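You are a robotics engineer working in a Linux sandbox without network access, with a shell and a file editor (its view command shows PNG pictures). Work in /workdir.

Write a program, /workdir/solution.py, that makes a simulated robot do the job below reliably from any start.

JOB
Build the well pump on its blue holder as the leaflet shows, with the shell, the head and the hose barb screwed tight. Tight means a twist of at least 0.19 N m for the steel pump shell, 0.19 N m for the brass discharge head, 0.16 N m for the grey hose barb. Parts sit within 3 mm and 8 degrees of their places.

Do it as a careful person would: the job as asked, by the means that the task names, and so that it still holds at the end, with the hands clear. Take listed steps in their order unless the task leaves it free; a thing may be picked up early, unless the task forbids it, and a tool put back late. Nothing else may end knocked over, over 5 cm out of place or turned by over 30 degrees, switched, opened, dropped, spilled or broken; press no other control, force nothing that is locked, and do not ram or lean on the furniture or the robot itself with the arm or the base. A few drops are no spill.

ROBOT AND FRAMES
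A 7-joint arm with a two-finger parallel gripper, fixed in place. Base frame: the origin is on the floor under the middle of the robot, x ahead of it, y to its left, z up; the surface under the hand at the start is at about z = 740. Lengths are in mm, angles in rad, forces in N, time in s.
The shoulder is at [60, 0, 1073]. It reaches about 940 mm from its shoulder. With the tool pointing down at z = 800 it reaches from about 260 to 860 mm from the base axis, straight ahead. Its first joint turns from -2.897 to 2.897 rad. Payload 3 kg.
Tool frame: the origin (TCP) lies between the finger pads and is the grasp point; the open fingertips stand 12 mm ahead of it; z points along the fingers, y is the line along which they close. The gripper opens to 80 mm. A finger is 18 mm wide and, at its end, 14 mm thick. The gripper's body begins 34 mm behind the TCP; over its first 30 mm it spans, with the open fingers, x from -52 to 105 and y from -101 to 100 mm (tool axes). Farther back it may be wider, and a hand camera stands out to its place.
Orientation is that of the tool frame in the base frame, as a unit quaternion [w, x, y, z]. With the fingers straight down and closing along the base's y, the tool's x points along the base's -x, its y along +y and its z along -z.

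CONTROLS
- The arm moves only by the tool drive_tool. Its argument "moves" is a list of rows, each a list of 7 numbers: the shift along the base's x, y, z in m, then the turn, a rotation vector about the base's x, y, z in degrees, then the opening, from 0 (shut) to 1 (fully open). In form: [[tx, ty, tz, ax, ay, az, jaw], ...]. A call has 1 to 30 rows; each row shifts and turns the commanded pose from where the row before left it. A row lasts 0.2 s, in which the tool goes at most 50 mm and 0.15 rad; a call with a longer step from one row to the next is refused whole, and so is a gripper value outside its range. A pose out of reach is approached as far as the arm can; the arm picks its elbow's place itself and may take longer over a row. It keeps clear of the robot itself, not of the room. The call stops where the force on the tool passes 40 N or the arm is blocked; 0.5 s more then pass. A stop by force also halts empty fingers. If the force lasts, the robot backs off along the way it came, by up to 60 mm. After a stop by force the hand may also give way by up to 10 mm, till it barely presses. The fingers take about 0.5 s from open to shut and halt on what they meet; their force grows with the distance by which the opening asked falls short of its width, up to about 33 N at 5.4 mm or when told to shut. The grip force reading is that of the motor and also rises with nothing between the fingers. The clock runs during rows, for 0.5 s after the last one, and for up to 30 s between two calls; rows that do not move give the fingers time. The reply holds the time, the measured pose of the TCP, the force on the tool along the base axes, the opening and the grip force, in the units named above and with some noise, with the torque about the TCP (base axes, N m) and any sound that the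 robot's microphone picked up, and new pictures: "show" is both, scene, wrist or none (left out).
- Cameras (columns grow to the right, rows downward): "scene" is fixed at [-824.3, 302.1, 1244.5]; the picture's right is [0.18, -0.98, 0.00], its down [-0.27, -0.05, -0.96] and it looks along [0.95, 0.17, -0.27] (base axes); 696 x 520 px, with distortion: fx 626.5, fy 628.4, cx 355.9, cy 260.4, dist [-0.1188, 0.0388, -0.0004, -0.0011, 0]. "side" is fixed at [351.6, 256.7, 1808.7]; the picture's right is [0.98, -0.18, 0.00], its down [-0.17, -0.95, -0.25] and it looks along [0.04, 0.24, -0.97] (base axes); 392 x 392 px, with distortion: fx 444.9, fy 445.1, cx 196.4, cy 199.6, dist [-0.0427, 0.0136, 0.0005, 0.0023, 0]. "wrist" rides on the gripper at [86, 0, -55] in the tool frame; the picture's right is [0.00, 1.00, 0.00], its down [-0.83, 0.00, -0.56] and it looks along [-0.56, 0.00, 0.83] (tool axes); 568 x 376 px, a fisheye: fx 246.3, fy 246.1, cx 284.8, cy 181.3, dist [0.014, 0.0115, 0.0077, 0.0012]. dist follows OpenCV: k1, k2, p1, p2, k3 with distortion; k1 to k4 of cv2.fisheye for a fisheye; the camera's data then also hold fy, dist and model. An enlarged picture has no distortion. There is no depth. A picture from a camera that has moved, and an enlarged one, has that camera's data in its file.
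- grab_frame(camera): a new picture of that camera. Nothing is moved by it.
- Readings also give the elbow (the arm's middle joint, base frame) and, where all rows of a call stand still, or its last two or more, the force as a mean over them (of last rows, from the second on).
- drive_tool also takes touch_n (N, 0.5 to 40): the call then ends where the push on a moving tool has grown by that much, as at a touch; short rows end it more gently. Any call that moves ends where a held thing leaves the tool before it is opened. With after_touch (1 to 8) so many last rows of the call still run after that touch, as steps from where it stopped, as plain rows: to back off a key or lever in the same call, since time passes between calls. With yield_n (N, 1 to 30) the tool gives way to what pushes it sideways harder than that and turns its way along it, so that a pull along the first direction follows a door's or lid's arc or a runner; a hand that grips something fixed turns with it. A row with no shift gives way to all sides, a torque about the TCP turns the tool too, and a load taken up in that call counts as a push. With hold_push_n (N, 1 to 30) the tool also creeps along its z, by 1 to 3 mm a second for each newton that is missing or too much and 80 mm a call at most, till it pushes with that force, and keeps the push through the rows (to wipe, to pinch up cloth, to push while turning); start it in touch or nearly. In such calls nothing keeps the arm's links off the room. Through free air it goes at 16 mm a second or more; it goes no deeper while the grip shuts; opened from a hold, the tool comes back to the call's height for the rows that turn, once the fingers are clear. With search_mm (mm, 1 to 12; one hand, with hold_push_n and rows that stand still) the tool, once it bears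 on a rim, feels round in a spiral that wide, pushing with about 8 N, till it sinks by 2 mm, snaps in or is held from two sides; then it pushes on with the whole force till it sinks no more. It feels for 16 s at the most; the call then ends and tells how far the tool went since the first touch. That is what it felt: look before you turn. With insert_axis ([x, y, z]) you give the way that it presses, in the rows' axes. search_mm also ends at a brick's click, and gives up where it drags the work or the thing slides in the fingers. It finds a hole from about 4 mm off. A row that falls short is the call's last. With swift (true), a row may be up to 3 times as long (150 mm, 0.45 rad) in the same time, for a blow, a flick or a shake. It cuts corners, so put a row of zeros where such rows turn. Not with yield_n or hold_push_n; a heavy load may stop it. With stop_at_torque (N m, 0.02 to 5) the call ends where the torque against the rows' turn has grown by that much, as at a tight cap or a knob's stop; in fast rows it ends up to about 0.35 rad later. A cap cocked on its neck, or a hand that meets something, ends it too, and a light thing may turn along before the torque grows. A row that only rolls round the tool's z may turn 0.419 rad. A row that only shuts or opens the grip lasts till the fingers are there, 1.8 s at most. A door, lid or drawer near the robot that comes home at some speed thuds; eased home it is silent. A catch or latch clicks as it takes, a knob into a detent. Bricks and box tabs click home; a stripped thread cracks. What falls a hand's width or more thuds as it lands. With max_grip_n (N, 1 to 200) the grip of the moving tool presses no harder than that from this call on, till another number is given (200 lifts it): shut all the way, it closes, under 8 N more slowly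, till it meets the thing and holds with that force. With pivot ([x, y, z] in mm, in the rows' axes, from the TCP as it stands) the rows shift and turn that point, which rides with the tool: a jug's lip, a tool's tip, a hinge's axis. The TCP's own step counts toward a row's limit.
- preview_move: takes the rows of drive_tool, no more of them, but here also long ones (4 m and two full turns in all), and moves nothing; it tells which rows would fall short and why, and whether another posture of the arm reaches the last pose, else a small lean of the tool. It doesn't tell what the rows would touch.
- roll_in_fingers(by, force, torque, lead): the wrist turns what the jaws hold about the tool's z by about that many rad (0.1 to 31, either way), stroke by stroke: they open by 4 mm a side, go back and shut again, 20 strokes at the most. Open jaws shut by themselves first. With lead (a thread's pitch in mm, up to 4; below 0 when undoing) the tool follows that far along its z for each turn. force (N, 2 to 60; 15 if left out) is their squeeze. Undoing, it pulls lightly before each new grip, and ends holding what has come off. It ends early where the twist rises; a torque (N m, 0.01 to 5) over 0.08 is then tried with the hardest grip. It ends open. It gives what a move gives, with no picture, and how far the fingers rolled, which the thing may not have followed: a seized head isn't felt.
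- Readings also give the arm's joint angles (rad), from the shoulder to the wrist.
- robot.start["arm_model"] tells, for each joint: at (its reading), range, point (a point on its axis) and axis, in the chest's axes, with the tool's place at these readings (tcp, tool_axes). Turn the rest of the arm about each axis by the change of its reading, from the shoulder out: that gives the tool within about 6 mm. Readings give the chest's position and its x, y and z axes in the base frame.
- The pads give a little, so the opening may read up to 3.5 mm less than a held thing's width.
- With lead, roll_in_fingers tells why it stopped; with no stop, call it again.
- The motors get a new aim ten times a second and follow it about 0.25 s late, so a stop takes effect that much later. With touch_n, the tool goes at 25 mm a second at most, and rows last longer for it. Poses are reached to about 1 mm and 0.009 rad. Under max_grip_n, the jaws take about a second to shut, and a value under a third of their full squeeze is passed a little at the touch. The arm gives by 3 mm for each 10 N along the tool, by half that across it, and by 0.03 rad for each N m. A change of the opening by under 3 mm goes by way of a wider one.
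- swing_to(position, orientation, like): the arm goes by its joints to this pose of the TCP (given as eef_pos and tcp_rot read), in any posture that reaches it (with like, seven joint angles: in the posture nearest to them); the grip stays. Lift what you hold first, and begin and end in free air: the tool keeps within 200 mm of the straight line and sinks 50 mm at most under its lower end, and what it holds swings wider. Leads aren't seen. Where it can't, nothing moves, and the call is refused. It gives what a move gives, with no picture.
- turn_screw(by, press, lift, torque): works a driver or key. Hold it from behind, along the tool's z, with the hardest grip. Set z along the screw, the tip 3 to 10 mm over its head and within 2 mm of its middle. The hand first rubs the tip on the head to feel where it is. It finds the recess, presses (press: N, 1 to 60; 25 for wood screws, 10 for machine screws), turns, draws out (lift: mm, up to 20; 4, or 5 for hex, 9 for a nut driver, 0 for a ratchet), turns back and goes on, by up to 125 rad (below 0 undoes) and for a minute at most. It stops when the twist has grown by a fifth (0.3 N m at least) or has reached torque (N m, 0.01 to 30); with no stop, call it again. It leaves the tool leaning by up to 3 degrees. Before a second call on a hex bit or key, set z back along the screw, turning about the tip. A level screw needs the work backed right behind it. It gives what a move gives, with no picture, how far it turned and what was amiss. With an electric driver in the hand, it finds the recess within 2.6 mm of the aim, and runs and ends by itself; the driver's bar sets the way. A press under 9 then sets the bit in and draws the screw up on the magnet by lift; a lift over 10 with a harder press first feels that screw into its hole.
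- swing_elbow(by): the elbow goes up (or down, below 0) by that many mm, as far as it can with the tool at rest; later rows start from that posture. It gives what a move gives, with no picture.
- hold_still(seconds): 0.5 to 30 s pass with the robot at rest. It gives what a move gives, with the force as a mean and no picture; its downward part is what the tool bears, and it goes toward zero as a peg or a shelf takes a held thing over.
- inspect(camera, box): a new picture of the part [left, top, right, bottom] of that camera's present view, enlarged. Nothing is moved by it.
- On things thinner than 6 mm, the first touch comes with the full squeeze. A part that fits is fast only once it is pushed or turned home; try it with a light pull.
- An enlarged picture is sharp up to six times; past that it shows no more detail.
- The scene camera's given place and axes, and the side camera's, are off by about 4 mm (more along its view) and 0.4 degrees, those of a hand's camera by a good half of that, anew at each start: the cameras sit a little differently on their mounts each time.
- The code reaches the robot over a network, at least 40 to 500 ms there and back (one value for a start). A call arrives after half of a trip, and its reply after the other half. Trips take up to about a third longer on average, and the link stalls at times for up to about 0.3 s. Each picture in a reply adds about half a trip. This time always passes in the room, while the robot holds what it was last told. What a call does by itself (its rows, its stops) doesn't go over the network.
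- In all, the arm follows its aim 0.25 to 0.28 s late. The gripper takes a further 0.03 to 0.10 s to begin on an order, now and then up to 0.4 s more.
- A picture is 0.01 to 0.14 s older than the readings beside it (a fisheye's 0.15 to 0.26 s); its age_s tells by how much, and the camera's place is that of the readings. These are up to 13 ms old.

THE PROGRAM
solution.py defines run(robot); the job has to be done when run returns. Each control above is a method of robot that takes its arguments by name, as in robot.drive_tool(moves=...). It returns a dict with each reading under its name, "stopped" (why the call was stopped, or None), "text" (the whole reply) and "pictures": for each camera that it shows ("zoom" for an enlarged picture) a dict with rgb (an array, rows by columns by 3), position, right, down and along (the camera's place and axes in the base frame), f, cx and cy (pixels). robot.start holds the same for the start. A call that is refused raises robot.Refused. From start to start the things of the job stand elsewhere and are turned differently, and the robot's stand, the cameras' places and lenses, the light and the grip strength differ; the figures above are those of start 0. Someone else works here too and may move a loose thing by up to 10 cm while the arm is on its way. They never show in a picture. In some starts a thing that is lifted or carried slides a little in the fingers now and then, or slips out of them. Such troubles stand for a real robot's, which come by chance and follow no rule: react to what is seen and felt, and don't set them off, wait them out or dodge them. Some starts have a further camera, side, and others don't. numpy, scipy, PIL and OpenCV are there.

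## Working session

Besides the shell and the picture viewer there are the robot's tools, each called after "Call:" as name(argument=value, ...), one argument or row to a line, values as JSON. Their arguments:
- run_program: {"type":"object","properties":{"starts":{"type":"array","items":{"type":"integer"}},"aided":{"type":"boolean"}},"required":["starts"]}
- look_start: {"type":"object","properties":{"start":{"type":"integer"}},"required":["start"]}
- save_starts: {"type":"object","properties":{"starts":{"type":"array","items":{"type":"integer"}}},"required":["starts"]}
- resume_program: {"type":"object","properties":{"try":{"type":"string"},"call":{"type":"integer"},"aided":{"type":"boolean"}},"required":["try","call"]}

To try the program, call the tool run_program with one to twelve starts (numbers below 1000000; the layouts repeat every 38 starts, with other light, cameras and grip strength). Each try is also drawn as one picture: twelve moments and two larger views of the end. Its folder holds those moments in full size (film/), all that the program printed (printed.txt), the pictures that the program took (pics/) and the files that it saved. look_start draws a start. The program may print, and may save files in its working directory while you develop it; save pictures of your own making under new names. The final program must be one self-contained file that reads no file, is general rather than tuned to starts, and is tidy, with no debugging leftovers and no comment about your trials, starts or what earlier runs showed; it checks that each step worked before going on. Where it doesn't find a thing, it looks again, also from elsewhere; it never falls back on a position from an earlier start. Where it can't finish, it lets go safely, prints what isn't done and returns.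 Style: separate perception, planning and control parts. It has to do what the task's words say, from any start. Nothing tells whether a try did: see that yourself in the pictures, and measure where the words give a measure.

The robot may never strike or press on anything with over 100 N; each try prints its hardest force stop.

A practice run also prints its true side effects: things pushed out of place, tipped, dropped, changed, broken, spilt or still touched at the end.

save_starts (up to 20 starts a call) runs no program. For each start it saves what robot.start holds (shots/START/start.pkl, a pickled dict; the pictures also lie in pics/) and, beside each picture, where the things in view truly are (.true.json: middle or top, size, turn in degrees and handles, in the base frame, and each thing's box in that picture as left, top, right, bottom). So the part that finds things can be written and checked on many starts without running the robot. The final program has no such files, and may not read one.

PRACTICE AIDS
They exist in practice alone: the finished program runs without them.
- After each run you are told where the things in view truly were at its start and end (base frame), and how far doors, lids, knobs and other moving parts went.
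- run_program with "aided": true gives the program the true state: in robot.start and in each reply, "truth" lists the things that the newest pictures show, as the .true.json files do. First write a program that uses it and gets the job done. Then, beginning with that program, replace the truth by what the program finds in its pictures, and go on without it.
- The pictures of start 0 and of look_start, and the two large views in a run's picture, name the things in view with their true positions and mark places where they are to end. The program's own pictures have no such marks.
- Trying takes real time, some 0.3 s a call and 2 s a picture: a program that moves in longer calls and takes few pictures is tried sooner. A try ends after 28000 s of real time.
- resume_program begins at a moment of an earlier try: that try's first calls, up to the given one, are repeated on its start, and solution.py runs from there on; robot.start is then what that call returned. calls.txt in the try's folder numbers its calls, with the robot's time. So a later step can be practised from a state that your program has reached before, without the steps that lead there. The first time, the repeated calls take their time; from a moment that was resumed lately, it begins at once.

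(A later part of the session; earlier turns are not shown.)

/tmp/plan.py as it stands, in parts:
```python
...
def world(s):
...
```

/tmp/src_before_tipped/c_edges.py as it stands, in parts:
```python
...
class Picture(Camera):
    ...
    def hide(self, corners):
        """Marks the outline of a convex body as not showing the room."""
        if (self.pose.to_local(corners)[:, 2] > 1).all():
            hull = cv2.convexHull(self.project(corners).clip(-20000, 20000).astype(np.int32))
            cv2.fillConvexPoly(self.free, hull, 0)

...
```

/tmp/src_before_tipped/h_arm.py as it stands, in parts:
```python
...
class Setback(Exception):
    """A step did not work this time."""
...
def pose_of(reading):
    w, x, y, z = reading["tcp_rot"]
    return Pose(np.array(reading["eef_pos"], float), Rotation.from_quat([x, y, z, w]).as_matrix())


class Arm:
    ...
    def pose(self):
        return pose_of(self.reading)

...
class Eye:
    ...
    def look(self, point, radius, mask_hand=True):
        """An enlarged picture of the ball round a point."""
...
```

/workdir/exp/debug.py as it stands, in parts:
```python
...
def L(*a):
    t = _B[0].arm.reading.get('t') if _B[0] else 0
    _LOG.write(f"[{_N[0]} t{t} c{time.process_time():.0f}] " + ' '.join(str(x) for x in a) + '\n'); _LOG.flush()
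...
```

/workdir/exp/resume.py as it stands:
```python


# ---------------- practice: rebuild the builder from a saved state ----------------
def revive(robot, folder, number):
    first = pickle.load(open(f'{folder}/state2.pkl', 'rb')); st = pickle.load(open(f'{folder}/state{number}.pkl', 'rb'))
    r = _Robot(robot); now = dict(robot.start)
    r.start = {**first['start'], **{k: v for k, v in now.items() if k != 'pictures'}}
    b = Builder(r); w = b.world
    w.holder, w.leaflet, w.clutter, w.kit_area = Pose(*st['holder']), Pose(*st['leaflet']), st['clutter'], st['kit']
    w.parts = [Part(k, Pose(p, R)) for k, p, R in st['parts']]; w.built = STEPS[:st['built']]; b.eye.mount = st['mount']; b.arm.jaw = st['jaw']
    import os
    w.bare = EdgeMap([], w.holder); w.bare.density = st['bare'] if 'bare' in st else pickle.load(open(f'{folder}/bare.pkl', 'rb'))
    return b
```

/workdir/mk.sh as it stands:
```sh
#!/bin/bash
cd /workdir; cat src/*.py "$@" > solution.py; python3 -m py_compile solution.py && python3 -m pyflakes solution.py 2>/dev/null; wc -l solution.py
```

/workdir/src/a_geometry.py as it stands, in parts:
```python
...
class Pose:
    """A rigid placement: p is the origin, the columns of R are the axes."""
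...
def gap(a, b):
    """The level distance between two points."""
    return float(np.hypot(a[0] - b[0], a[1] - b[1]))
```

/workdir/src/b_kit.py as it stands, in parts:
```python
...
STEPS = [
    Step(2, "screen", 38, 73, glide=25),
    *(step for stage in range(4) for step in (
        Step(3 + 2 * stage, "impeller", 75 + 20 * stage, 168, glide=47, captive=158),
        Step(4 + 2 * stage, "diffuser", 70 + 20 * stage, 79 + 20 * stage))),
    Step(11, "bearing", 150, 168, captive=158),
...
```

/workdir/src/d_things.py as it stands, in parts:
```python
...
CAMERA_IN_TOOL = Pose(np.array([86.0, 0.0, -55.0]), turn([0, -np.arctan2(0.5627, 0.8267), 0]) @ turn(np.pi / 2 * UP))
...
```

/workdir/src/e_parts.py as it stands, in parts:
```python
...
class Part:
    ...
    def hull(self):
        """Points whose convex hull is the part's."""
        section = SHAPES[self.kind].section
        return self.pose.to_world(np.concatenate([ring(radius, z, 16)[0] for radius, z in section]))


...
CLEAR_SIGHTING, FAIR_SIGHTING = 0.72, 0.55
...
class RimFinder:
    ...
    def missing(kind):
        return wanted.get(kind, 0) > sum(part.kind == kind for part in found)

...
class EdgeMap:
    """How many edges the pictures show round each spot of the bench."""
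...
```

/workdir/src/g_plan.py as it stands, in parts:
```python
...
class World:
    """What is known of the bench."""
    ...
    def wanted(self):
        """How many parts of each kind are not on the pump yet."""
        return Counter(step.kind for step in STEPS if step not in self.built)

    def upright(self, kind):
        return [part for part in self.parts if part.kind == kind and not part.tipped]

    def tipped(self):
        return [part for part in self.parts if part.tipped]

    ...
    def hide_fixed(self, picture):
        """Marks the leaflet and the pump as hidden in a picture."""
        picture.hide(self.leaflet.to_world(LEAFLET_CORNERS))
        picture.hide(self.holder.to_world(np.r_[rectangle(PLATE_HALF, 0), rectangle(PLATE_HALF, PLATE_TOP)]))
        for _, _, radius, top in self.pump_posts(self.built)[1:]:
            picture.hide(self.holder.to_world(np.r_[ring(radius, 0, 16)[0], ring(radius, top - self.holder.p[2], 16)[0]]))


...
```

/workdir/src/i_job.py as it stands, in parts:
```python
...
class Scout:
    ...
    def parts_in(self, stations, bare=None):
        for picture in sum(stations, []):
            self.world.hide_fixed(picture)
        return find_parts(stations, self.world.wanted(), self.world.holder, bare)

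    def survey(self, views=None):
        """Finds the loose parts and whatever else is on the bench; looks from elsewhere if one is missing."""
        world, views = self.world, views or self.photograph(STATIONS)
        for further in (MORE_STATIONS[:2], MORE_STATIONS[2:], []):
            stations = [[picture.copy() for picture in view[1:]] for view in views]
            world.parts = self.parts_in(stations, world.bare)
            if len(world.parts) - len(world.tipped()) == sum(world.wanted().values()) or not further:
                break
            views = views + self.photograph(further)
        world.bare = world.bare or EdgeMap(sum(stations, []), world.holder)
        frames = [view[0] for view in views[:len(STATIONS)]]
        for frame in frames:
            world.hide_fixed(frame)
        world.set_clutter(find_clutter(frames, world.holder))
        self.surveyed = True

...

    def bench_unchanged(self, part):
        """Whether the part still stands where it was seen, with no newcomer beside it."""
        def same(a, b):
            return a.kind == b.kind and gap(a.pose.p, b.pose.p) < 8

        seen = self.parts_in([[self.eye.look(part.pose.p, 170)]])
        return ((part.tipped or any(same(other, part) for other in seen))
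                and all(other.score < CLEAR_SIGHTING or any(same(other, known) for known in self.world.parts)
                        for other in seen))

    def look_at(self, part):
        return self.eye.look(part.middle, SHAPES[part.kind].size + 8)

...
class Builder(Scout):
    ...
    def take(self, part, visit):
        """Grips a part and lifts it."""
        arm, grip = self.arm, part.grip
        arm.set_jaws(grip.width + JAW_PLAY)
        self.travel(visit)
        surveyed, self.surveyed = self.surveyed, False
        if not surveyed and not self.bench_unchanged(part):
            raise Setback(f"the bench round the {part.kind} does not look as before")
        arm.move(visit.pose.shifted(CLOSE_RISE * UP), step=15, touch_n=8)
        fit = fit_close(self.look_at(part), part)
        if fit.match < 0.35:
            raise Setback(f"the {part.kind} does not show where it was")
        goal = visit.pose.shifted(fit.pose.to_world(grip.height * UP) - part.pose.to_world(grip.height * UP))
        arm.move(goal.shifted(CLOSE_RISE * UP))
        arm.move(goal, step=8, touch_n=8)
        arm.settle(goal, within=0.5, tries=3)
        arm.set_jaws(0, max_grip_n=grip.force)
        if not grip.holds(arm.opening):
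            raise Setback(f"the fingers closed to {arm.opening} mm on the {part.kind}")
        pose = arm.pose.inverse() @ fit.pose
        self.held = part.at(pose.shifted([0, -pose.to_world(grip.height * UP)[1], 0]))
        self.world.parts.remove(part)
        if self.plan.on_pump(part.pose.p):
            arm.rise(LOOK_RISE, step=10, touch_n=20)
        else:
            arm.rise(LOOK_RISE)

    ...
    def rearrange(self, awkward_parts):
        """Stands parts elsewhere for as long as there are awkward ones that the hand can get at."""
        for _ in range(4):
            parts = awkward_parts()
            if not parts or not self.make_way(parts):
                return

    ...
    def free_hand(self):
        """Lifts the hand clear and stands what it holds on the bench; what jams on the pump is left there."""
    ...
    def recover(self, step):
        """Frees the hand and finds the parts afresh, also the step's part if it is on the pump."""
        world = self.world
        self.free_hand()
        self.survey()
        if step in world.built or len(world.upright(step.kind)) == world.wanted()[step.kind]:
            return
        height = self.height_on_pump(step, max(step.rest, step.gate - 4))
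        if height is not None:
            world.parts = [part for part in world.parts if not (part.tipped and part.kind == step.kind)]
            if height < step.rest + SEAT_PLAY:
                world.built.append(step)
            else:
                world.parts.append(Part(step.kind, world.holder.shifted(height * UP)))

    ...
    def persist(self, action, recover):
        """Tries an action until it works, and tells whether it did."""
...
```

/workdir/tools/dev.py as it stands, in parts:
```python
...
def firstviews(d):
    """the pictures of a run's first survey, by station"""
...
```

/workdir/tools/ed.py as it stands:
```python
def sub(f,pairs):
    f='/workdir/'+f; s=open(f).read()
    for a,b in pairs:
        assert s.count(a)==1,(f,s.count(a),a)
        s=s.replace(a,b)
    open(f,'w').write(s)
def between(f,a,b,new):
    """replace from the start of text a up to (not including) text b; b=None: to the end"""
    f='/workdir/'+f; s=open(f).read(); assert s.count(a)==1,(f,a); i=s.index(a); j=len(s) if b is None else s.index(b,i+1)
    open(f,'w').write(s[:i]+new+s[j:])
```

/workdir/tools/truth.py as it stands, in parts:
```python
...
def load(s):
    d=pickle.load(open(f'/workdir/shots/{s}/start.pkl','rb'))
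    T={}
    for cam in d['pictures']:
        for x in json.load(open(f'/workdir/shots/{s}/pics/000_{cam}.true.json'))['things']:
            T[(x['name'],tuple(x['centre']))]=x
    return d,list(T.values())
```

Call:
run_program(
  starts=[1,24],
)

```text
start 1: the program ran to its end; ended at 1047 s after 546 calls; force stops 0; side effects: none; picture: runs/031_start1/film.png
truly, at the start (base frame, mm): intake screen middle [917.0, 227.0, 751.0], turned 58.0 degrees; cream impeller middle [377.0, 474.0, 750.0], turned -163.0 degrees; black diffuser middle [447.0, 331.0, 752.0], turned 173.0 degrees; cream impeller middle [552.0, 478.0, 750.0], turned 13.0 degrees; black diffuser middle [539.0, 649.0, 752.0], turned 63.0 degrees; cream impeller middle [760.0, 307.0, 750.0], turned 2.0 degrees; black diffuser middle [610.0, 553.0, 752.0], turned 54.0 degrees; cream impeller middle [503.0, 580.0, 750.0], turned 8.0 degrees; black diffuser middle [472.0, 434.0, 752.0], turned -25.0 degrees; green top bearing middle [642.0, 99.0, 750.0], turned 26.0 degrees; orange check poppet middle [806.0, 383.0, 752.0], turned -64.0 degrees; steel pump shell middle [658.0, 240.0, 794.0], turned -14.0 degrees; brass discharge head middle [771.0, 181.0, 762.0], turned -9.0 degrees; grey hose barb middle [502.0, 245.0, 762.0], turned 0.0 degrees; blue tape reel middle [214.0, 568.0, 748.0], turned -45.0 degrees
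truly, at the end (base frame, mm): intake screen middle [603.0, 370.0, 789.0], turned -151.0 degrees; cream impeller middle [603.0, 370.0, 845.0], turned -165.0 degrees; black diffuser middle [603.0, 370.0, 822.0], turned 173.0 degrees; cream impeller middle [603.0, 370.0, 825.0], turned 15.0 degrees; black diffuser middle [603.0, 370.0, 862.0], turned 62.0 degrees; cream impeller middle [603.0, 370.0, 865.0], turned 15.0 degrees; black diffuser middle [603.0, 370.0, 882.0], turned 37.0 degrees; cream impeller middle [603.0, 370.0, 885.0], turned 15.0 degrees; black diffuser middle [603.0, 370.0, 842.0], turned -52.0 degrees; green top bearing middle [603.0, 370.0, 900.0], turned 48.0 degrees; orange check poppet middle [603.0, 370.0, 947.0], turned -43.0 degrees; steel pump shell middle [603.0, 370.0, 855.0], turned 0.0 degrees; brass discharge head middle [603.0, 370.0, 923.0], turned 0.0 degrees; grey hose barb middle [603.0, 370.0, 958.0], turned -3.0 degrees; well pump leaflet middle [783.0, 646.0, 873.0], turned -52.0 degrees
Setback: the hand was stopped on its way.
Setback: the bench round the barb does not look as before.
The pump is built and screwed tight.

start 24: the program ran to its end; ended at 961 s after 512 calls; force stops 0; side effects: none; picture: runs/031_start24/film.png
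truly, at the start (base frame, mm): intake screen middle [677.0, -481.0, 751.0], turned 23.0 degrees; cream impeller middle [516.0, -285.0, 750.0], turned 156.0 degrees; black diffuser middle [626.0, -176.0, 752.0], turned 178.0 degrees; cream impeller middle [356.0, 100.0, 750.0], turned -3.0 degrees; black diffuser middle [616.0, 81.0, 752.0], turned -97.0 degrees; cream impeller middle [423.0, -197.0, 750.0], turned -42.0 degrees; black diffuser middle [541.0, 33.0, 752.0], turned 46.0 degrees; cream impeller middle [452.0, 20.0, 750.0], turned 179.0 degrees; black diffuser middle [456.0, -94.0, 752.0], turned -20.0 degrees; green top bearing middle [332.0, -486.0, 750.0], turned 149.0 degrees; orange check poppet middle [418.0, -308.0, 752.0], turned -56.0 degrees; steel pump shell middle [597.0, -306.0, 794.0], turned 46.0 degrees; brass discharge head middle [655.0, -37.0, 762.0], turned 125.0 degrees; grey hose barb middle [669.0, -391.0, 762.0], turned -108.0 degrees
truly, at the end (base frame, mm): intake screen middle [538.0, -166.0, 789.0], turned 11.0 degrees; cream impeller middle [538.0, -165.0, 865.0], turned 150.0 degrees; black diffuser middle [538.0, -165.0, 882.0], turned 163.0 degrees; cream impeller middle [538.0, -165.0, 885.0], turned -31.0 degrees; black diffuser middle [538.0, -165.0, 822.0], turned -143.0 degrees; cream impeller middle [538.0, -165.0, 825.0], turned -30.0 degrees; black diffuser middle [538.0, -165.0, 842.0], turned 31.0 degrees; cream impeller middle [538.0, -165.0, 845.0], turned 150.0 degrees; black diffuser middle [538.0, -165.0, 862.0], turned -20.0 degrees; green top bearing middle [538.0, -165.0, 900.0], turned -165.0 degrees; orange check poppet middle [538.0, -165.0, 947.0], turned -27.0 degrees; steel pump shell middle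 [538.0, -165.0, 855.0], turned 64.0 degrees; brass discharge head middle [538.0, -165.0, 923.0], turned 112.0 degrees; grey hose barb middle [538.0, -165.0, 958.0], turned -92.0 degrees; well pump leaflet middle [864.0, -169.0, 873.0], turned -89.0 degrees
Setback: the hand was stopped on its way.
The pump is built and screwed tight.
```

```bash
cd /workdir; python3 tools/chk.py 031; sed -n 7,32p runs/031_start1/log.txt | cut -c1-260; grep -n -B6 -A6 SETBACK runs/031_start24/log.txt | cut -c1-250
```

```text
# 031_start1 [546 t1047.0 c129] END holder [603.06 369.76 739.57
   51 s2 parked [447.86 525.69 739.57] tilt 0 lean 0
   65 s2 close 0.41 [-0.76  0.02]
   70 s2 parked [616.84 214.17 739.57] tilt 0 lean 48
   77 s2 inhand 0.66 159 [ 1.74 -0.05 -0.84] [ 0.    0.47 -0.  ]
   95 s2 inhand 0.74 170 [ 1.66 -0.04 -0.94] [-0.01  1.42  0.01]
   124 s3 inhand 0.76 118 [0.16 0.04 4.64] [ 0.26  1.17 13.56]
   208 s6 drive_tool STOP the held thing left the tool; the commanded pose is now the measured one [472.0, 433.6, 888.5] F [-0.4, -0.3, 0.1]
   208 s6 SETBACK take the hand was stopped on its way
   235 s6 survey 10 min 0.66
   323 s9 inhand 0.73 97 [-0.51 -0.06 -0.13] [-2.82 -0.02 10.66]
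   396 s12 inhand 0.71 136 [ 1.74  0.05 -0.62] [ 0.    0.53 -0.  ]
   484 s15 SETBACK take the bench round the barb does not look as before
   510 s15 survey 1 min 0.66
   touches s2:90 s2:17 s6:108 s12:154 s13:198 5
# 031_start24 [512 t961.1 c107] END  holder [ 537.9  -164.99  740.15
   51 s2 drive_tool STOP the held thing left the tool; the commanded pose is now the measured one [677.6, -482.1, 887.8] F [-0.4, -0.7, 0.4]
   51 s2 SETBACK take the hand was stopped on its way
   78 s2 survey 14 min 0.75
   91 s2 parked [ 517.32 -404.94  740.15] tilt 0 lean 15
   94 s2 inhand 0.44 167 [-0.61  0.15 -0.16] [0. 0. 0.]
   144 s3 drive_tool STOP it sank and bears again, or is held from two sides; the commanded pose is now the measured one [538.6, -165.4, 913.9] F [0.3
   462 s14 inhand 0.93 153 [-0.42  0.03  2.94] [ 0.    0.41 -0.  ]
   touches s2:18 s3:181 s3:172 s4:89 s6:109 s8:129 s10:149 s11:172 s12:155 s13:199 s15:232 11
[41 t46.3 c52]  take shell  [658. 241.] [130. -52.] lean 0 head 138 cost 0.3
[46 t84.2 c52]   close 0.47 [ 0.2  -1.29]
[51 t91.7 c52]   taken op 53.4 held [ 0.44  0.4  89.63]
[51 t91.7 c53]   parked [447.86 525.69 739.57] tilt 0 lean 0
[55 t96.4 c54]   inhand 0.7 132 [ 1.36 -0.04 -0.75] [ 0.   0.5 -0. ]
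[57 t103.5 c54]     drive_tool STOP stopped in row 6: the force on the tool changed by as much as was asked; the commanded pose now lies on the row's line, as far along as the tool got [449.9, 525.1, 829.5] F [0.2, 0.4, -1.2] T [0.02, -0.01, -0.01] op 53.4 {}
[59 t107.9 c56]  take screen  [917. 227.] [323. 122.] lean 48 head -12 cost 5.4
[63 t117.6 c58]   wide scr[919 227]0.88
[65 t123.2 c58]   close 0.41 [-0.76  0.02]
[70 t130.9 c58]   taken op 52.6 held [-9.03  0.02 15.57]
[70 t130.9 c58]   parked [616.84 214.17 739.57] tilt 0 lean 48
[77 t140.3 c60]   inhand 0.66 159 [ 1.74 -0.05 -0.84] [ 0.    0.47 -0.  ]
[79 t147.4 c60]     drive_tool STOP stopped in row 6: the force on the tool changed by as much as was asked; the commanded pose now lies on the row's line, as far along as the tool got [621.7, 211.2, 756.6] F [-0.8, -0.2, 0.5] T [0.01, 0.03, 0.01] op 52.6 {}
[81 t152.0 c60]  take screen  [617. 214.] [ 120. -100.] lean 43 head 135 cost 1.9
[85 t155.7 c61]   wide dif[445 332]0.90 imp[760 307]0.77 scr[616 215]0.85
[87 t161.4 c62]   close 0.46 [0.23 0.28]
[92 t169.3 c62]   taken op 53.1 held [-12.59   0.04  12.92]
[95 t172.1 c63]   inhand 0.74 170 [ 1.66 -0.04 -0.94] [-0.01  1.42  0.01]
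[107 t189.8 c63]   released 57.9 rest 38
[110 t192.8 c64]   axis 0.62 117 [-0.4  0.6 37.8] 1.7
[110 t192.8 c64] == step 3 (impeller)
[110 t192.8 c65]  take impeller  [553. 480.] [-113.   42.] lean 0 head 120 cost 0.6
[114 t199.4 c66]   wide she[449 526]0.75 dif[445 332]0.85 dif[611 554]0.80 dif[471 434]0.74 imp[504 581]0.79 imp[551 478]0.72
[116 t204.8 c66]   close 0.71 [-0.61 -1.89]
[121 t212.7 c66]   taken op 13.4 held [ 0.01 -0.04 20.53]
[124 t215.8 c69]   inhand 0.76 118 [0.16 0.04 4.64] [ 0.26  1.17 13.56]
4-[41 t41.0 c19] leaflet [  6.7 230.5   0. ] 0.63
5-[41 t41.0 c37] survey 14 she[ 597 -306]0.88 hea[656 -39]0.91 bea[ 332 -486]0.79 pop[ 418 -308]0.89 dif[542  33]0.94 dif[617  81]0.93 dif[457 -93]0.91 dif[ 627 -176]0.91 imp[453  19]0.80 imp[ 516 -285]0.80 imp[ 423 -197]0.79 bar[ 669 -392]0.78 scr[ 
6-[41 t41.0 c37] == step 2 (screen)
7-[41 t41.0 c40]  take screen  [ 677. -481.] [316. 140.] lean 0 head 90 cost 0.9
8-[46 t79.6 c40]   close 0.51 [ 0.13 -1.28]
9-[51 t85.5 c40]     drive_tool STOP stopped in row 3: the held thing left the tool; the commanded pose is now the measured one [677.6, -482.1, 887.8] F [-0.4, -0.7, 0.4] T [0.0, 0.02, 0.0] op 18.6 {}
10:[51 t87.5 c40] SETBACK take the hand was stopped on its way
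11-[78 t109.6 c60] survey 14 she[ 596 -307]0.88 hea[655 -38]0.90 bea[ 332 -487]0.77 pop[ 418 -308]0.89 dif[617  81]0.94 dif[542  33]0.91 dif[457 -93]0.90 dif[ 626 -177]0.90 imp[ 516 -285]0.85 imp[ 422 -197]0.82 imp[452  19]0.80 imp[356 100]0.75 bar[ 
12-[78 t109.6 c60] == step 2 (screen)
13-[78 t109.6 c62]  take screen  [ 697. -481.] [316. 160.] lean 15 head -105 cost 1.6
14-[83 t141.4 c62]   close 0.61 [ 0.66 -0.69]
15-[91 t150.9 c62]   taken op 53.2 held [-4.9  -0.03 16.96]
16-[91 t150.9 c63]   parked [ 517.32 -404.94  740.15] tilt 0 lean 15
```

```bash
cd /workdir; cat > tools/mkbare.py <<'E'
exec(open('/workdir/tools/dev.py').read())
d=sys.argv[1]; st=pickle.load(open(f'{d}/state2.pkl','rb')); w=World(); w.holder,w.leaflet=Pose(*st['holder']),Pose(*st['leaflet'])
v0,p0=firstviews(d); pics=[p for v in v0[:4] for p in v[1:]]; print([len(v) for v in v0])
for p in pics:
    w.hide_fixed(p)
    for q in p0: p.hide(q.hull())
pickle.dump(EdgeMap(pics,w.holder).density,open(f'{d}/bare.pkl','wb'))
E
python3 tools/mkbare.py runs/027_start1
cat > /tmp/x.py <<'E'


def run(robot):
    b = revive(robot, '/workdir/runs/027_start1', 2); b.arm.jaw = 80
    def act():
        b.rearrange(b.world.tipped)
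    b.recover(STEPS[0]); b.persist(act, lambda: b.recover(STEPS[0])); L('END')
    pickle.dump(_LOOKS, open('looks.pkl', 'wb'))
E
./mk.sh exp/debug.py exp/resume.py /tmp/x.py
```

```text
[7, 5, 5, 7, 5, 5, 5, 5, 5, 5]
2129 solution.py
```

Call:
resume_program(
  try="027_start1",
  call=53,
)

```text
start 1: the program ran to its end; ended at 282 s after 102 calls; force stops 0; side effects: none; picture: runs/032_start1/film.png
truly, at the start (base frame, mm): intake screen middle [917.0, 227.0, 751.0], turned 58.0 degrees; cream impeller middle [377.0, 474.0, 750.0], turned -163.0 degrees; black diffuser middle [447.0, 331.0, 752.0], turned 173.0 degrees; cream impeller middle [552.0, 478.0, 750.0], turned 13.0 degrees; black diffuser middle [539.0, 649.0, 752.0], turned 63.0 degrees; cream impeller middle [760.0, 307.0, 750.0], turned 2.0 degrees; black diffuser middle [610.0, 553.0, 752.0], turned 54.0 degrees; cream impeller middle [503.0, 580.0, 750.0], turned 8.0 degrees; black diffuser middle [472.0, 434.0, 752.0], turned -25.0 degrees; green top bearing middle [642.0, 99.0, 750.0], turned 26.0 degrees; orange check poppet middle [806.0, 383.0, 752.0], turned -64.0 degrees; steel pump shell middle [658.0, 240.0, 794.0], turned -14.0 degrees; brass discharge head middle [771.0, 181.0, 762.0], turned -9.0 degrees; grey hose barb middle [502.0, 245.0, 762.0], turned 0.0 degrees; blue tape reel middle [214.0, 568.0, 748.0], turned -45.0 degrees
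truly, at the end (base frame, mm): intake screen middle [917.0, 227.0, 751.0], turned 58.0 degrees; cream impeller middle [377.0, 474.0, 750.0], turned -163.0 degrees; black diffuser middle [447.0, 331.0, 752.0], turned 173.0 degrees; cream impeller middle [552.0, 478.0, 750.0], turned 13.0 degrees; black diffuser middle [539.0, 649.0, 752.0], turned 63.0 degrees; cream impeller middle [760.0, 307.0, 750.0], turned 2.0 degrees; black diffuser middle [610.0, 553.0, 752.0], turned 54.0 degrees; cream impeller middle [503.0, 580.0, 750.0], turned 8.0 degrees; black diffuser middle [472.0, 434.0, 752.0], turned -25.0 degrees; green top bearing middle [642.0, 99.0, 750.0], turned 26.0 degrees; orange check poppet middle [806.0, 383.0, 752.0], turned -64.0 degrees; steel pump shell middle [562.0, 186.0, 794.0], turned -19.0 degrees; brass discharge head middle [771.0, 181.0, 762.0], turned -9.0 degrees; grey hose barb middle [435.0, 244.0, 762.0], turned 4.0 degrees; long copper riser middle [907.0, 117.0, 782.0], turned -45.0 degrees; short copper riser middle [867.0, 78.0, 772.0], turned -45.0 degrees
```

```bash
cd /workdir; cut -c1-300 runs/032_start1/log.txt
```

```text
[56 t188.9 c134] survey 14 hea[771 181]0.97 bea[642  98]0.91 pop[807 383]0.98 dif[470 434]0.95 dif[538 650]0.95 dif[609 554]0.94 dif[446 330]0.94 imp[760 307]0.92 imp[552 478]0.90 imp[503 580]0.89 imp[377 473]0.83 bar[435 244]0.73 scr[916 227]0.90 sheT89[543 293]0.78
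[56 t188.9 c134]  take shell TIPPED [596. 288.] [ 53. -63.] lean 30 head 174 cost 3.5
[63 t233.9 c135]   close 0.66 [-1.63  0.26]
[68 t241.6 c135]   taken op 53.2 held [-78.29   0.11  44.19]
[68 t241.6 c136]   parked [561.12 185.82 740.3 ] tilt 0 lean 60
[74 t253.8 c137]   inhand 0.69 114 [ 0.34 -0.35  0.59] [0. 0. 0.]
[76 t259.7 c137]     drive_tool STOP stopped in row 5: the force on the tool changed by as much as was asked; the commanded pose now lies on the row's line, as far along as the tool got [561.8, 185.4, 832.6] F [-0.3, 0.6, 0.8] T [-0.03, 0.03, 0.01] op 53.2 {}
[102 t280.6 c157] survey 14 she[563 186]0.91 hea[771 180]0.94 bea[642  98]0.86 pop[807 383]0.98 dif[538 649]0.94 dif[471 434]0.93 dif[610 553]0.93 dif[446 330]0.89 imp[759 307]0.91 imp[552 479]0.90 imp[503 581]0.86 imp[377 474]0.79 scr[916 227]0.91 bar[435 244]0.67
[102 t280.6 c157] END
```

View /workdir/runs/032_start1/film.png

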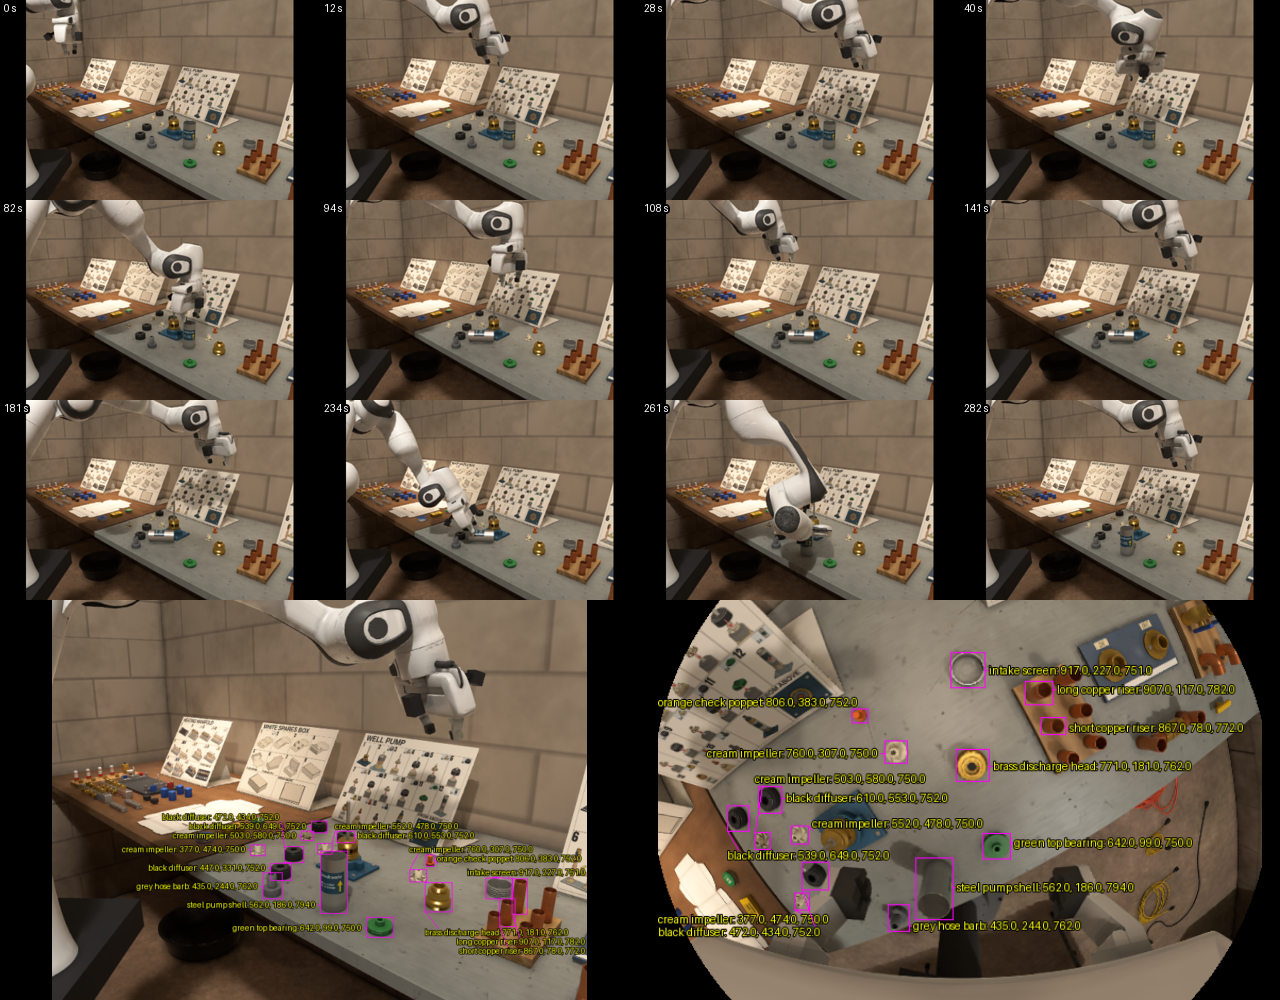

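```bash
cd /workdir; cat > /tmp/x.py <<'E'


def run(robot):
    s = min((0, 9, 12), key=lambda s: np.abs(np.array(pickle.load(open(f'/workdir/runs/029_start{s}/drops.pkl', 'rb'))['views'][-1][0]['p']) - (pose_of(robot.start) @ CAMERA_IN_TOOL).p).sum())
    b = revive(robot, f'/workdir/runs/029_start{s}', 2); b.arm.jaw = 80
    def act():
        b.rearrange(b.world.tipped); b.rearrange(b.world.tipped)
    b.survey(); b.persist(act, lambda: (b.free_hand(), b.survey())); L('END')
    pickle.dump(_LOOKS, open('looks.pkl', 'wb'))
E
./mk.sh exp/debug.py exp/resume.py /tmp/x.py
```

```text
2130 solution.py
```

Call:
resume_program(
  try="029_start9",
  call=247,
)

```text
start 9: the program ran to its end; ended at 1595 s after 425 calls; force stops 0; side effects: wp impeller0 on the floor; picture: runs/033_start9/film.png
truly, at the start (base frame, mm): intake screen middle [379.0, 379.0, 751.0], turned -157.0 degrees; cream impeller middle [386.0, 298.0, 750.0], turned 16.0 degrees; black diffuser middle [208.0, 490.0, 752.0], turned -69.0 degrees; cream impeller middle [413.0, 654.0, 750.0], turned 157.0 degrees; black diffuser middle [205.0, 393.0, 752.0], turned 55.0 degrees; cream impeller middle [502.0, 392.0, 750.0], turned -114.0 degrees; black diffuser middle [88.0, 611.0, 752.0], turned -119.0 degrees; cream impeller middle [292.0, 381.0, 750.0], turned -147.0 degrees; black diffuser middle [234.0, 673.0, 752.0], turned -57.0 degrees; green top bearing middle [507.0, 323.0, 750.0], turned -166.0 degrees; orange check poppet middle [398.0, 579.0, 752.0], turned 48.0 degrees; steel pump shell middle [669.0, 651.0, 794.0], turned 4.0 degrees; brass discharge head middle [672.0, 459.0, 762.0], turned -48.0 degrees; grey hose barb middle [510.0, 508.0, 762.0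], turned -121.0 degrees
truly, at the end (base frame, mm): intake screen middle [591.0, 387.0, 751.0], turned -157.0 degrees; cream impeller middle [249.0, 116.0, 12.0], turned 46.0 degrees; black diffuser middle [206.0, 491.0, 752.0], turned -69.0 degrees; cream impeller middle [413.0, 654.0, 750.0], turned 157.0 degrees; black diffuser middle [205.0, 393.0, 752.0], turned 55.0 degrees; cream impeller middle [515.0, 396.0, 750.0], turned -103.0 degrees; black diffuser middle [88.0, 611.0, 752.0], turned -119.0 degrees; cream impeller middle [292.0, 381.0, 750.0], turned -147.0 degrees; black diffuser middle [198.0, 629.0, 752.0], turned -32.0 degrees; green top bearing middle [555.0, 352.0, 750.0], turned -159.0 degrees; orange check poppet middle [397.0, 579.0, 752.0], turned 48.0 degrees; steel pump shell middle [386.0, 307.0, 794.0], turned -1.0 degrees; brass discharge head middle [577.0, 496.0, 762.0], turned 71.0 degrees; grey hose barb middle [490.0, 385.0, 756.0], turned -144.0 degrees; blue tape reel middle [-50.0, 353.0, 748.0], turned 0.0 degrees; yellow gasket carton middle [-50.0, 450.0, 749.0], turned 84.0 degrees
```

Call:
resume_program(
  try="029_start0",
  call=256,
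)

```text
start 0: the program ran to its end; ended at 1284 s after 404 calls; force stops 0; side effects: wp screen on the floor; picture: runs/034_start0/film.png
truly, at the start (base frame, mm): intake screen middle [505.0, 456.0, 751.0], turned -171.0 degrees; cream impeller middle [351.0, 505.0, 750.0], turned -106.0 degrees; black diffuser middle [119.0, 549.0, 752.0], turned 6.0 degrees; cream impeller middle [434.0, 495.0, 750.0], turned 140.0 degrees; black diffuser middle [346.0, 426.0, 752.0], turned -150.0 degrees; cream impeller middle [243.0, 694.0, 750.0], turned -176.0 degrees; black diffuser middle [161.0, 707.0, 752.0], turned 1.0 degrees; cream impeller middle [200.0, 501.0, 750.0], turned -19.0 degrees; black diffuser middle [310.0, 710.0, 752.0], turned 100.0 degrees; green top bearing middle [598.0, 412.0, 750.0], turned 138.0 degrees; orange check poppet middle [195.0, 617.0, 752.0], turned -87.0 degrees; steel pump shell middle [496.0, 663.0, 794.0], turned 44.0 degrees; brass discharge head middle [585.0, 550.0, 762.0], turned -167.0 degrees; grey hose barb middle [591.0, 649.0, 762.0], turned 22.0 degrees; blue tape reel middle [-50.0, 453.0, 748.0], turned 0.0 degrees
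truly, at the end (base frame, mm): intake screen middle [388.0, -553.0, 11.0], turned -167.0 degrees; cream impeller middle [351.0, 505.0, 750.0], turned -106.0 degrees; black diffuser middle [122.0, 559.0, 752.0], turned -15.0 degrees; cream impeller middle [145.0, 649.0, 750.0], turned -47.0 degrees; black diffuser middle [346.0, 426.0, 752.0], turned -150.0 degrees; cream impeller middle [242.0, 694.0, 750.0], turned -167.0 degrees; black diffuser middle [160.0, 768.0, 752.0], turned 2.0 degrees; cream impeller middle [200.0, 501.0, 750.0], turned -19.0 degrees; black diffuser middle [310.0, 710.0, 752.0], turned 100.0 degrees; green top bearing middle [598.0, 412.0, 750.0], turned 138.0 degrees; orange check poppet middle [195.0, 616.0, 752.0], turned -87.0 degrees; steel pump shell middle [443.0, 752.0, 767.0], turned 105.0 degrees; brass discharge head middle [586.0, 550.0, 762.0], turned -167.0 degrees; grey hose barb middle [465.0, 663.0, 756.0], turned 114.0 degrees; blue tape reel middle [-50.0, 453.0, 748.0], turned 0.0 degrees; yellow gasket carton middle [-50.0, 550.0, 749.0], turned 84.0 degrees
Setback: the hand was stopped on its way.
Setback: something is in the way where the impeller was to be put down.
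```

```bash
cd /workdir; for d in runs/033* runs/034*; do echo $d; python3 - $d <<'E'
import sys,re
for l in open(sys.argv[1]+'/log.txt'):
    if 'survey' in l: l=' '.join(l.split()[:5])+' '+' '.join(re.findall(r'\w+T\d+\[[^\]]*\][\d.]+',l))
    l=re.sub(r'stopped in row.*tool got','touch',l)
    print(l.strip()[:170])
E
done
```

```text
runs/033_start9
[55 t578.4 c224] survey 13 difT178[214 595]0.95 sheT90[633 610]0.73 heaT101[697 462]0.81 barT108[490 385]0.60
[55 t578.4 c227]  take shell TIPPED [668. 651.] [304. 163.] lean 20 head -131 cost 4.4
[60 t621.7 c228]   close 0.66 [0.37 0.47]
[65 t630.5 c228]   taken op 52.9 held [-85.17   0.42  29.94]
[65 t630.5 c229]   parked [385.13 307.98 739.78] tilt 0 lean 70
[69 t638.1 c230]   inhand 0.82 109 [1.27 0.05 1.07] [ 0.    0.95 -0.  ]
[71 t645.7 c230]     drive_tool STOP touch [386.0, 307.2, 830.1] F [-0.1, 0.2, -0.2] T [0.0, 0.03, 0.0] op 52.9 {}
[128 t778.6 c407] survey 13 difT178[214 596]0.95 heaT101[697 462]0.83 barT109[895 772]0.58
[128 t778.6 c409]  take head TIPPED [675. 463.] [310. -25.] lean 0 head 177 cost 10.6
[134 t823.0 c410]   close 0.67 [ 1.28 -0.64]
[142 t834.7 c410]   taken op 51.5 held [14.64 -0.02 -3.61]
[142 t834.7 c415]   parked [600.05 523.48 767.66] tilt 102 lean 0
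[145 t847.7 c415]   inhand 0.76 75 [-0.07 -0.06 -0.31] [0. 0. 0.]
[147 t854.4 c415]     drive_tool STOP touch [589.3, 513.7, 764.4] F [-0.2, -0.1, -4.3] T [0.0, 0.01, 0.0] op 51.4 {}
[204 t983.8 c612] survey 13 difT179[214 596]0.95 heaT102[580 514]0.70 barT105[490 384]0.74
[204 t983.8 c615]  take head TIPPED [595. 530.] [230.  42.] lean 20 head -132 cost 5.7
[209 t1027.0 c615]   close 0.83 [ 0.84 -0.22]
[217 t1039.6 c615]   taken op 51.6 held [-15.06   0.09   1.74]
[217 t1039.6 c616]   parked [579.4  498.67 751.66] tilt 30 lean 53
[220 t1047.1 c616]   inhand 0.84 200 [0.06 0.07 0.49] [0. 0. 0.]
[222 t1053.6 c616]     drive_tool STOP touch [582.9, 504.8, 764.8] F [0.5, 0.5, -3.2] T [-0.02, 0.0, 0.0] op 51.6 {}
[279 t1185.2 c774] survey 13 difT178[214 596]0.95 barT107[489 385]0.57
[279 t1185.2 c777]  take diffuser TIPPED [214. 596.] [-151.  108.] lean 35 head 15 cost 14.4
[284 t1231.4 c777]   close 0.54 [-1.77 -0.52]
[291 t1242.3 c777]   taken op 47.6 held [-3.35 -0.01 -4.79]
[291 t1242.3 c783]   parked [216.83 627.71 763.42] tilt 90 lean 54
[294 t1254.8 c784]   inhand 0.77 65 [ 0.47 -0.25 -1.48] [ 0. -0. -0.]
[296 t1262.4 c784]     drive_tool STOP touch [210.5, 627.5, 761.9] F [0.1, 0.1, 1.0] T [0.02, 0.02, 0.0] op 47.6 {}
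[353 t1395.2 c953] survey 13 difT90[205 626]0.74 barT109[892 771]0.56
[353 t1395.2 c953]  take diffuser TIPPED [217. 626.] [-148.  138.] lean 45 head 0 cost 4.1
[358 t1440.5 c953]   close 0.76 [ 0.1  -0.63]
[363 t1449.2 c953]   taken op 47.1 held [ 9.49 -0.07  9.31]
[363 t1449.2 c954]   parked [208.38 626.82 746.97] tilt 18 lean 27
[366 t1454.6 c954]   inhand 0.7 140 [-0.8   0.02  0.8 ] [0. 0. 0.]
[368 t1461.1 c954]     drive_tool STOP touch [205.2, 627.8, 760.4] F [-0.2, -1.2, -0.2] T [0.04, -0.02, -0.04] op 47.1 {}
[425 t1592.2 c1104] survey 13 barT105[490 384]0.72
[425 t1592.2 c1108] END
runs/034_start0
[55 t460.1 c253] survey 12 difT179[146 423]0.74 sheT90[443 752]0.63
[55 t460.1 c256]  take diffuser TIPPED [146. 423.] [-219. -165.] lean 35 head -45 cost 14.0
[60 t499.9 c256]   close 0.46 [ 2.01 -3.42]
[65 t506.9 c256]   taken op 47.1 held [-4.15 -0.09 -6.37]
[65 t506.9 c261]   parked [476.14 431.7  763.43] tilt 90 lean 55
[69 t517.9 c262]   inhand 0.69 66 [-1.93  0.1   2.39] [-0.02 -0.93 -0.03]
[69 t517.9 c267]   parked [476.14 431.7  763.43] tilt 90 lean 56
[72 t525.6 c267]   inhand 0.73 66 [-0.17 -0.05  0.11] [0. 0. 0.]
[74 t531.4 c267]     drive_tool STOP touch [470.0, 429.2, 766.8] F [-0.1, 0.2, 0.5] T [-0.01, -0.03, 0.01] op 47.1 {}
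[131 t641.2 c487] survey 12 sheT90[443 752]0.63 impT129[429 413]0.58
[131 t641.2 c487]  take impeller TIPPED [429. 405.] [  64. -183.] lean 30 head 92 cost 9.6
[136 t682.0 c487]   close 0.39 [ 0.45 -1.  ]
[138 t683.1 c487]     drive_tool STOP touch [429.4, 406.9, 764.4] F [0.1, -0.1, 1.9] T [0.08, -0.06, 0.01] op 51.0 {}
[138 t685.5 c487] SETBACK take the hand was stopped on its way
[195 t787.4 c751] survey 13 sheT90[443 752]0.63 difT90[457 445]0.74 impT129[429 412]0.68 barT107[465 663]0.63
[195 t787.4 c751]  take diffuser TIPPED [468. 450.] [ 103. -138.] lean 20 head -154 cost 4.3
[200 t829.5 c752]   close 0.8 [0.64 0.71]
[205 t836.6 c752]   taken op 47.0 held [-11.84   0.02   5.09]
[205 t836.6 c753]   parked [125.86 571.77 747.07] tilt 18 lean 52
[210 t843.7 c753]   inhand 0.82 156 [0.14 0.08 0.37] [0. 0. 0.]
[212 t849.5 c753]     drive_tool STOP touch [125.1, 569.0, 759.8] F [-0.5, -0.1, 0.1] T [-0.03, 0.0, 0.05] op 47.0 {}
[269 t960.9 c979] survey 12 sheT90[443 752]0.64 impT129[429 412]0.62
[269 t960.9 c979]  take impeller TIPPED [429. 405.] [  65. -183.] lean 30 head 90 cost 9.6
[274 t1001.7 c979]   close 0.41 [ 0.23 -0.97]
[279 t1008.7 c979]   taken op 35.5 held [-3.07 -0.09 -0.07]
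[279 t1008.7 c980]   parked [477.14 429.82 754.15] tilt 52 lean 48
[284 t1016.1 c981]   inhand 0.65 169 [ 0.08  0.09 -0.47] [-28.    -0.61  -5.15]
[285 t1016.1 c981]     drive_tool STOP touch [479.4, 429.7, 764.7] F [-1.0, 0.0, -0.2] T [-0.03, -0.01, 0.01] op 35.5 {}
[285 t1023.0 c981] SETBACK put_down something is in the way where the impeller was to be put down
[286 t1028.3 c982]   parked [137.45 650.4  754.34] tilt 52 lean 48
[290 t1035.2 c983]   inhand 0.68 169 [-0.02 -0.05  0.12] [0.18 0.   0.03]
[292 t1041.5 c983]     drive_tool STOP touch [139.7, 650.0, 755.6] F [0.7, 0.4, 0.4] T [-0.01, 0.04, 0.02] op 35.5 {}
[349 t1153.9 c1162] survey 12 sheT90[443 752]0.64
[404 t1283.7 c1380] survey 13 sheT90[444 753]0.64 barT106[465 663]0.61
[404 t1283.7 c1388] END
```

```bash
cd /workdir; cat > /tmp/e8.py <<'E'
exec(open('/workdir/tools/ed.py').read())
sub('src/g_plan.py',[("    def upright(self, kind):",'''    def missing(self):
        """How many of these are not surely seen on the bench."""
        return self.wanted() - Counter(part.kind for part in self.parts if not part.tipped or part.score > CLEAR_SIGHTING)

    def upright(self, kind):''')])
sub('src/i_job.py',[("if len(world.parts) - len(world.tipped()) == sum(world.wanted().values()) or not further:","if not world.missing() or not further:"),
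("if step in world.built or len(world.upright(step.kind)) == world.wanted()[step.kind]:","if step in world.built or step.kind not in world.missing():"),
("""        if not surveyed and not self.bench_unchanged(part):
            raise Setback(f"the bench round the {part.kind} does not look as before")
""","""        if not surveyed and self.newcomer_near(part):
            raise Setback(f"something has been moved near the {part.kind}")
""")])
between('src/i_job.py','    def bench_unchanged(','    def look_at(self','''    def newcomer_near(self, part):
        """Whether a part shows within the hand's span of this one where none was known to be."""
        def known(seen):
            return any(other.kind == seen.kind and gap(other.pose.p, seen.pose.p) < 8 for other in self.world.parts)

        return any(seen.score > CLEAR_SIGHTING and gap(seen.pose.p, part.pose.p) < 150 and not known(seen)
                   for seen in self.parts_in([[self.eye.look(part.pose.p, 170)]]))

''')
E
python3 /tmp/e8.py; export OMP_NUM_THREADS=1; (TOPPLE=shell timeout 200 python3 tools/mock.py 2 > /tmp/o1 2>&1) & (timeout 300 python3 tools/mock.py 8 > /tmp/o2 2>&1) ; wait; cat /tmp/o1 /tmp/o2 | cut -c1-220; ./mk.sh exp/debug.py; rm -rf /tmp/src_v2; cp -r src /tmp/src_v2
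```

```text
2 24s 332 OK sc43 di43 di43 im15 di43 im15 sh30 DROP90r754 [Setback: the shell has left the fingers.] shT35 SET0/55/d-3 
8 19s 289 OK sc43 di43 di43 di43 im15 he15 
2110 solution.py
```

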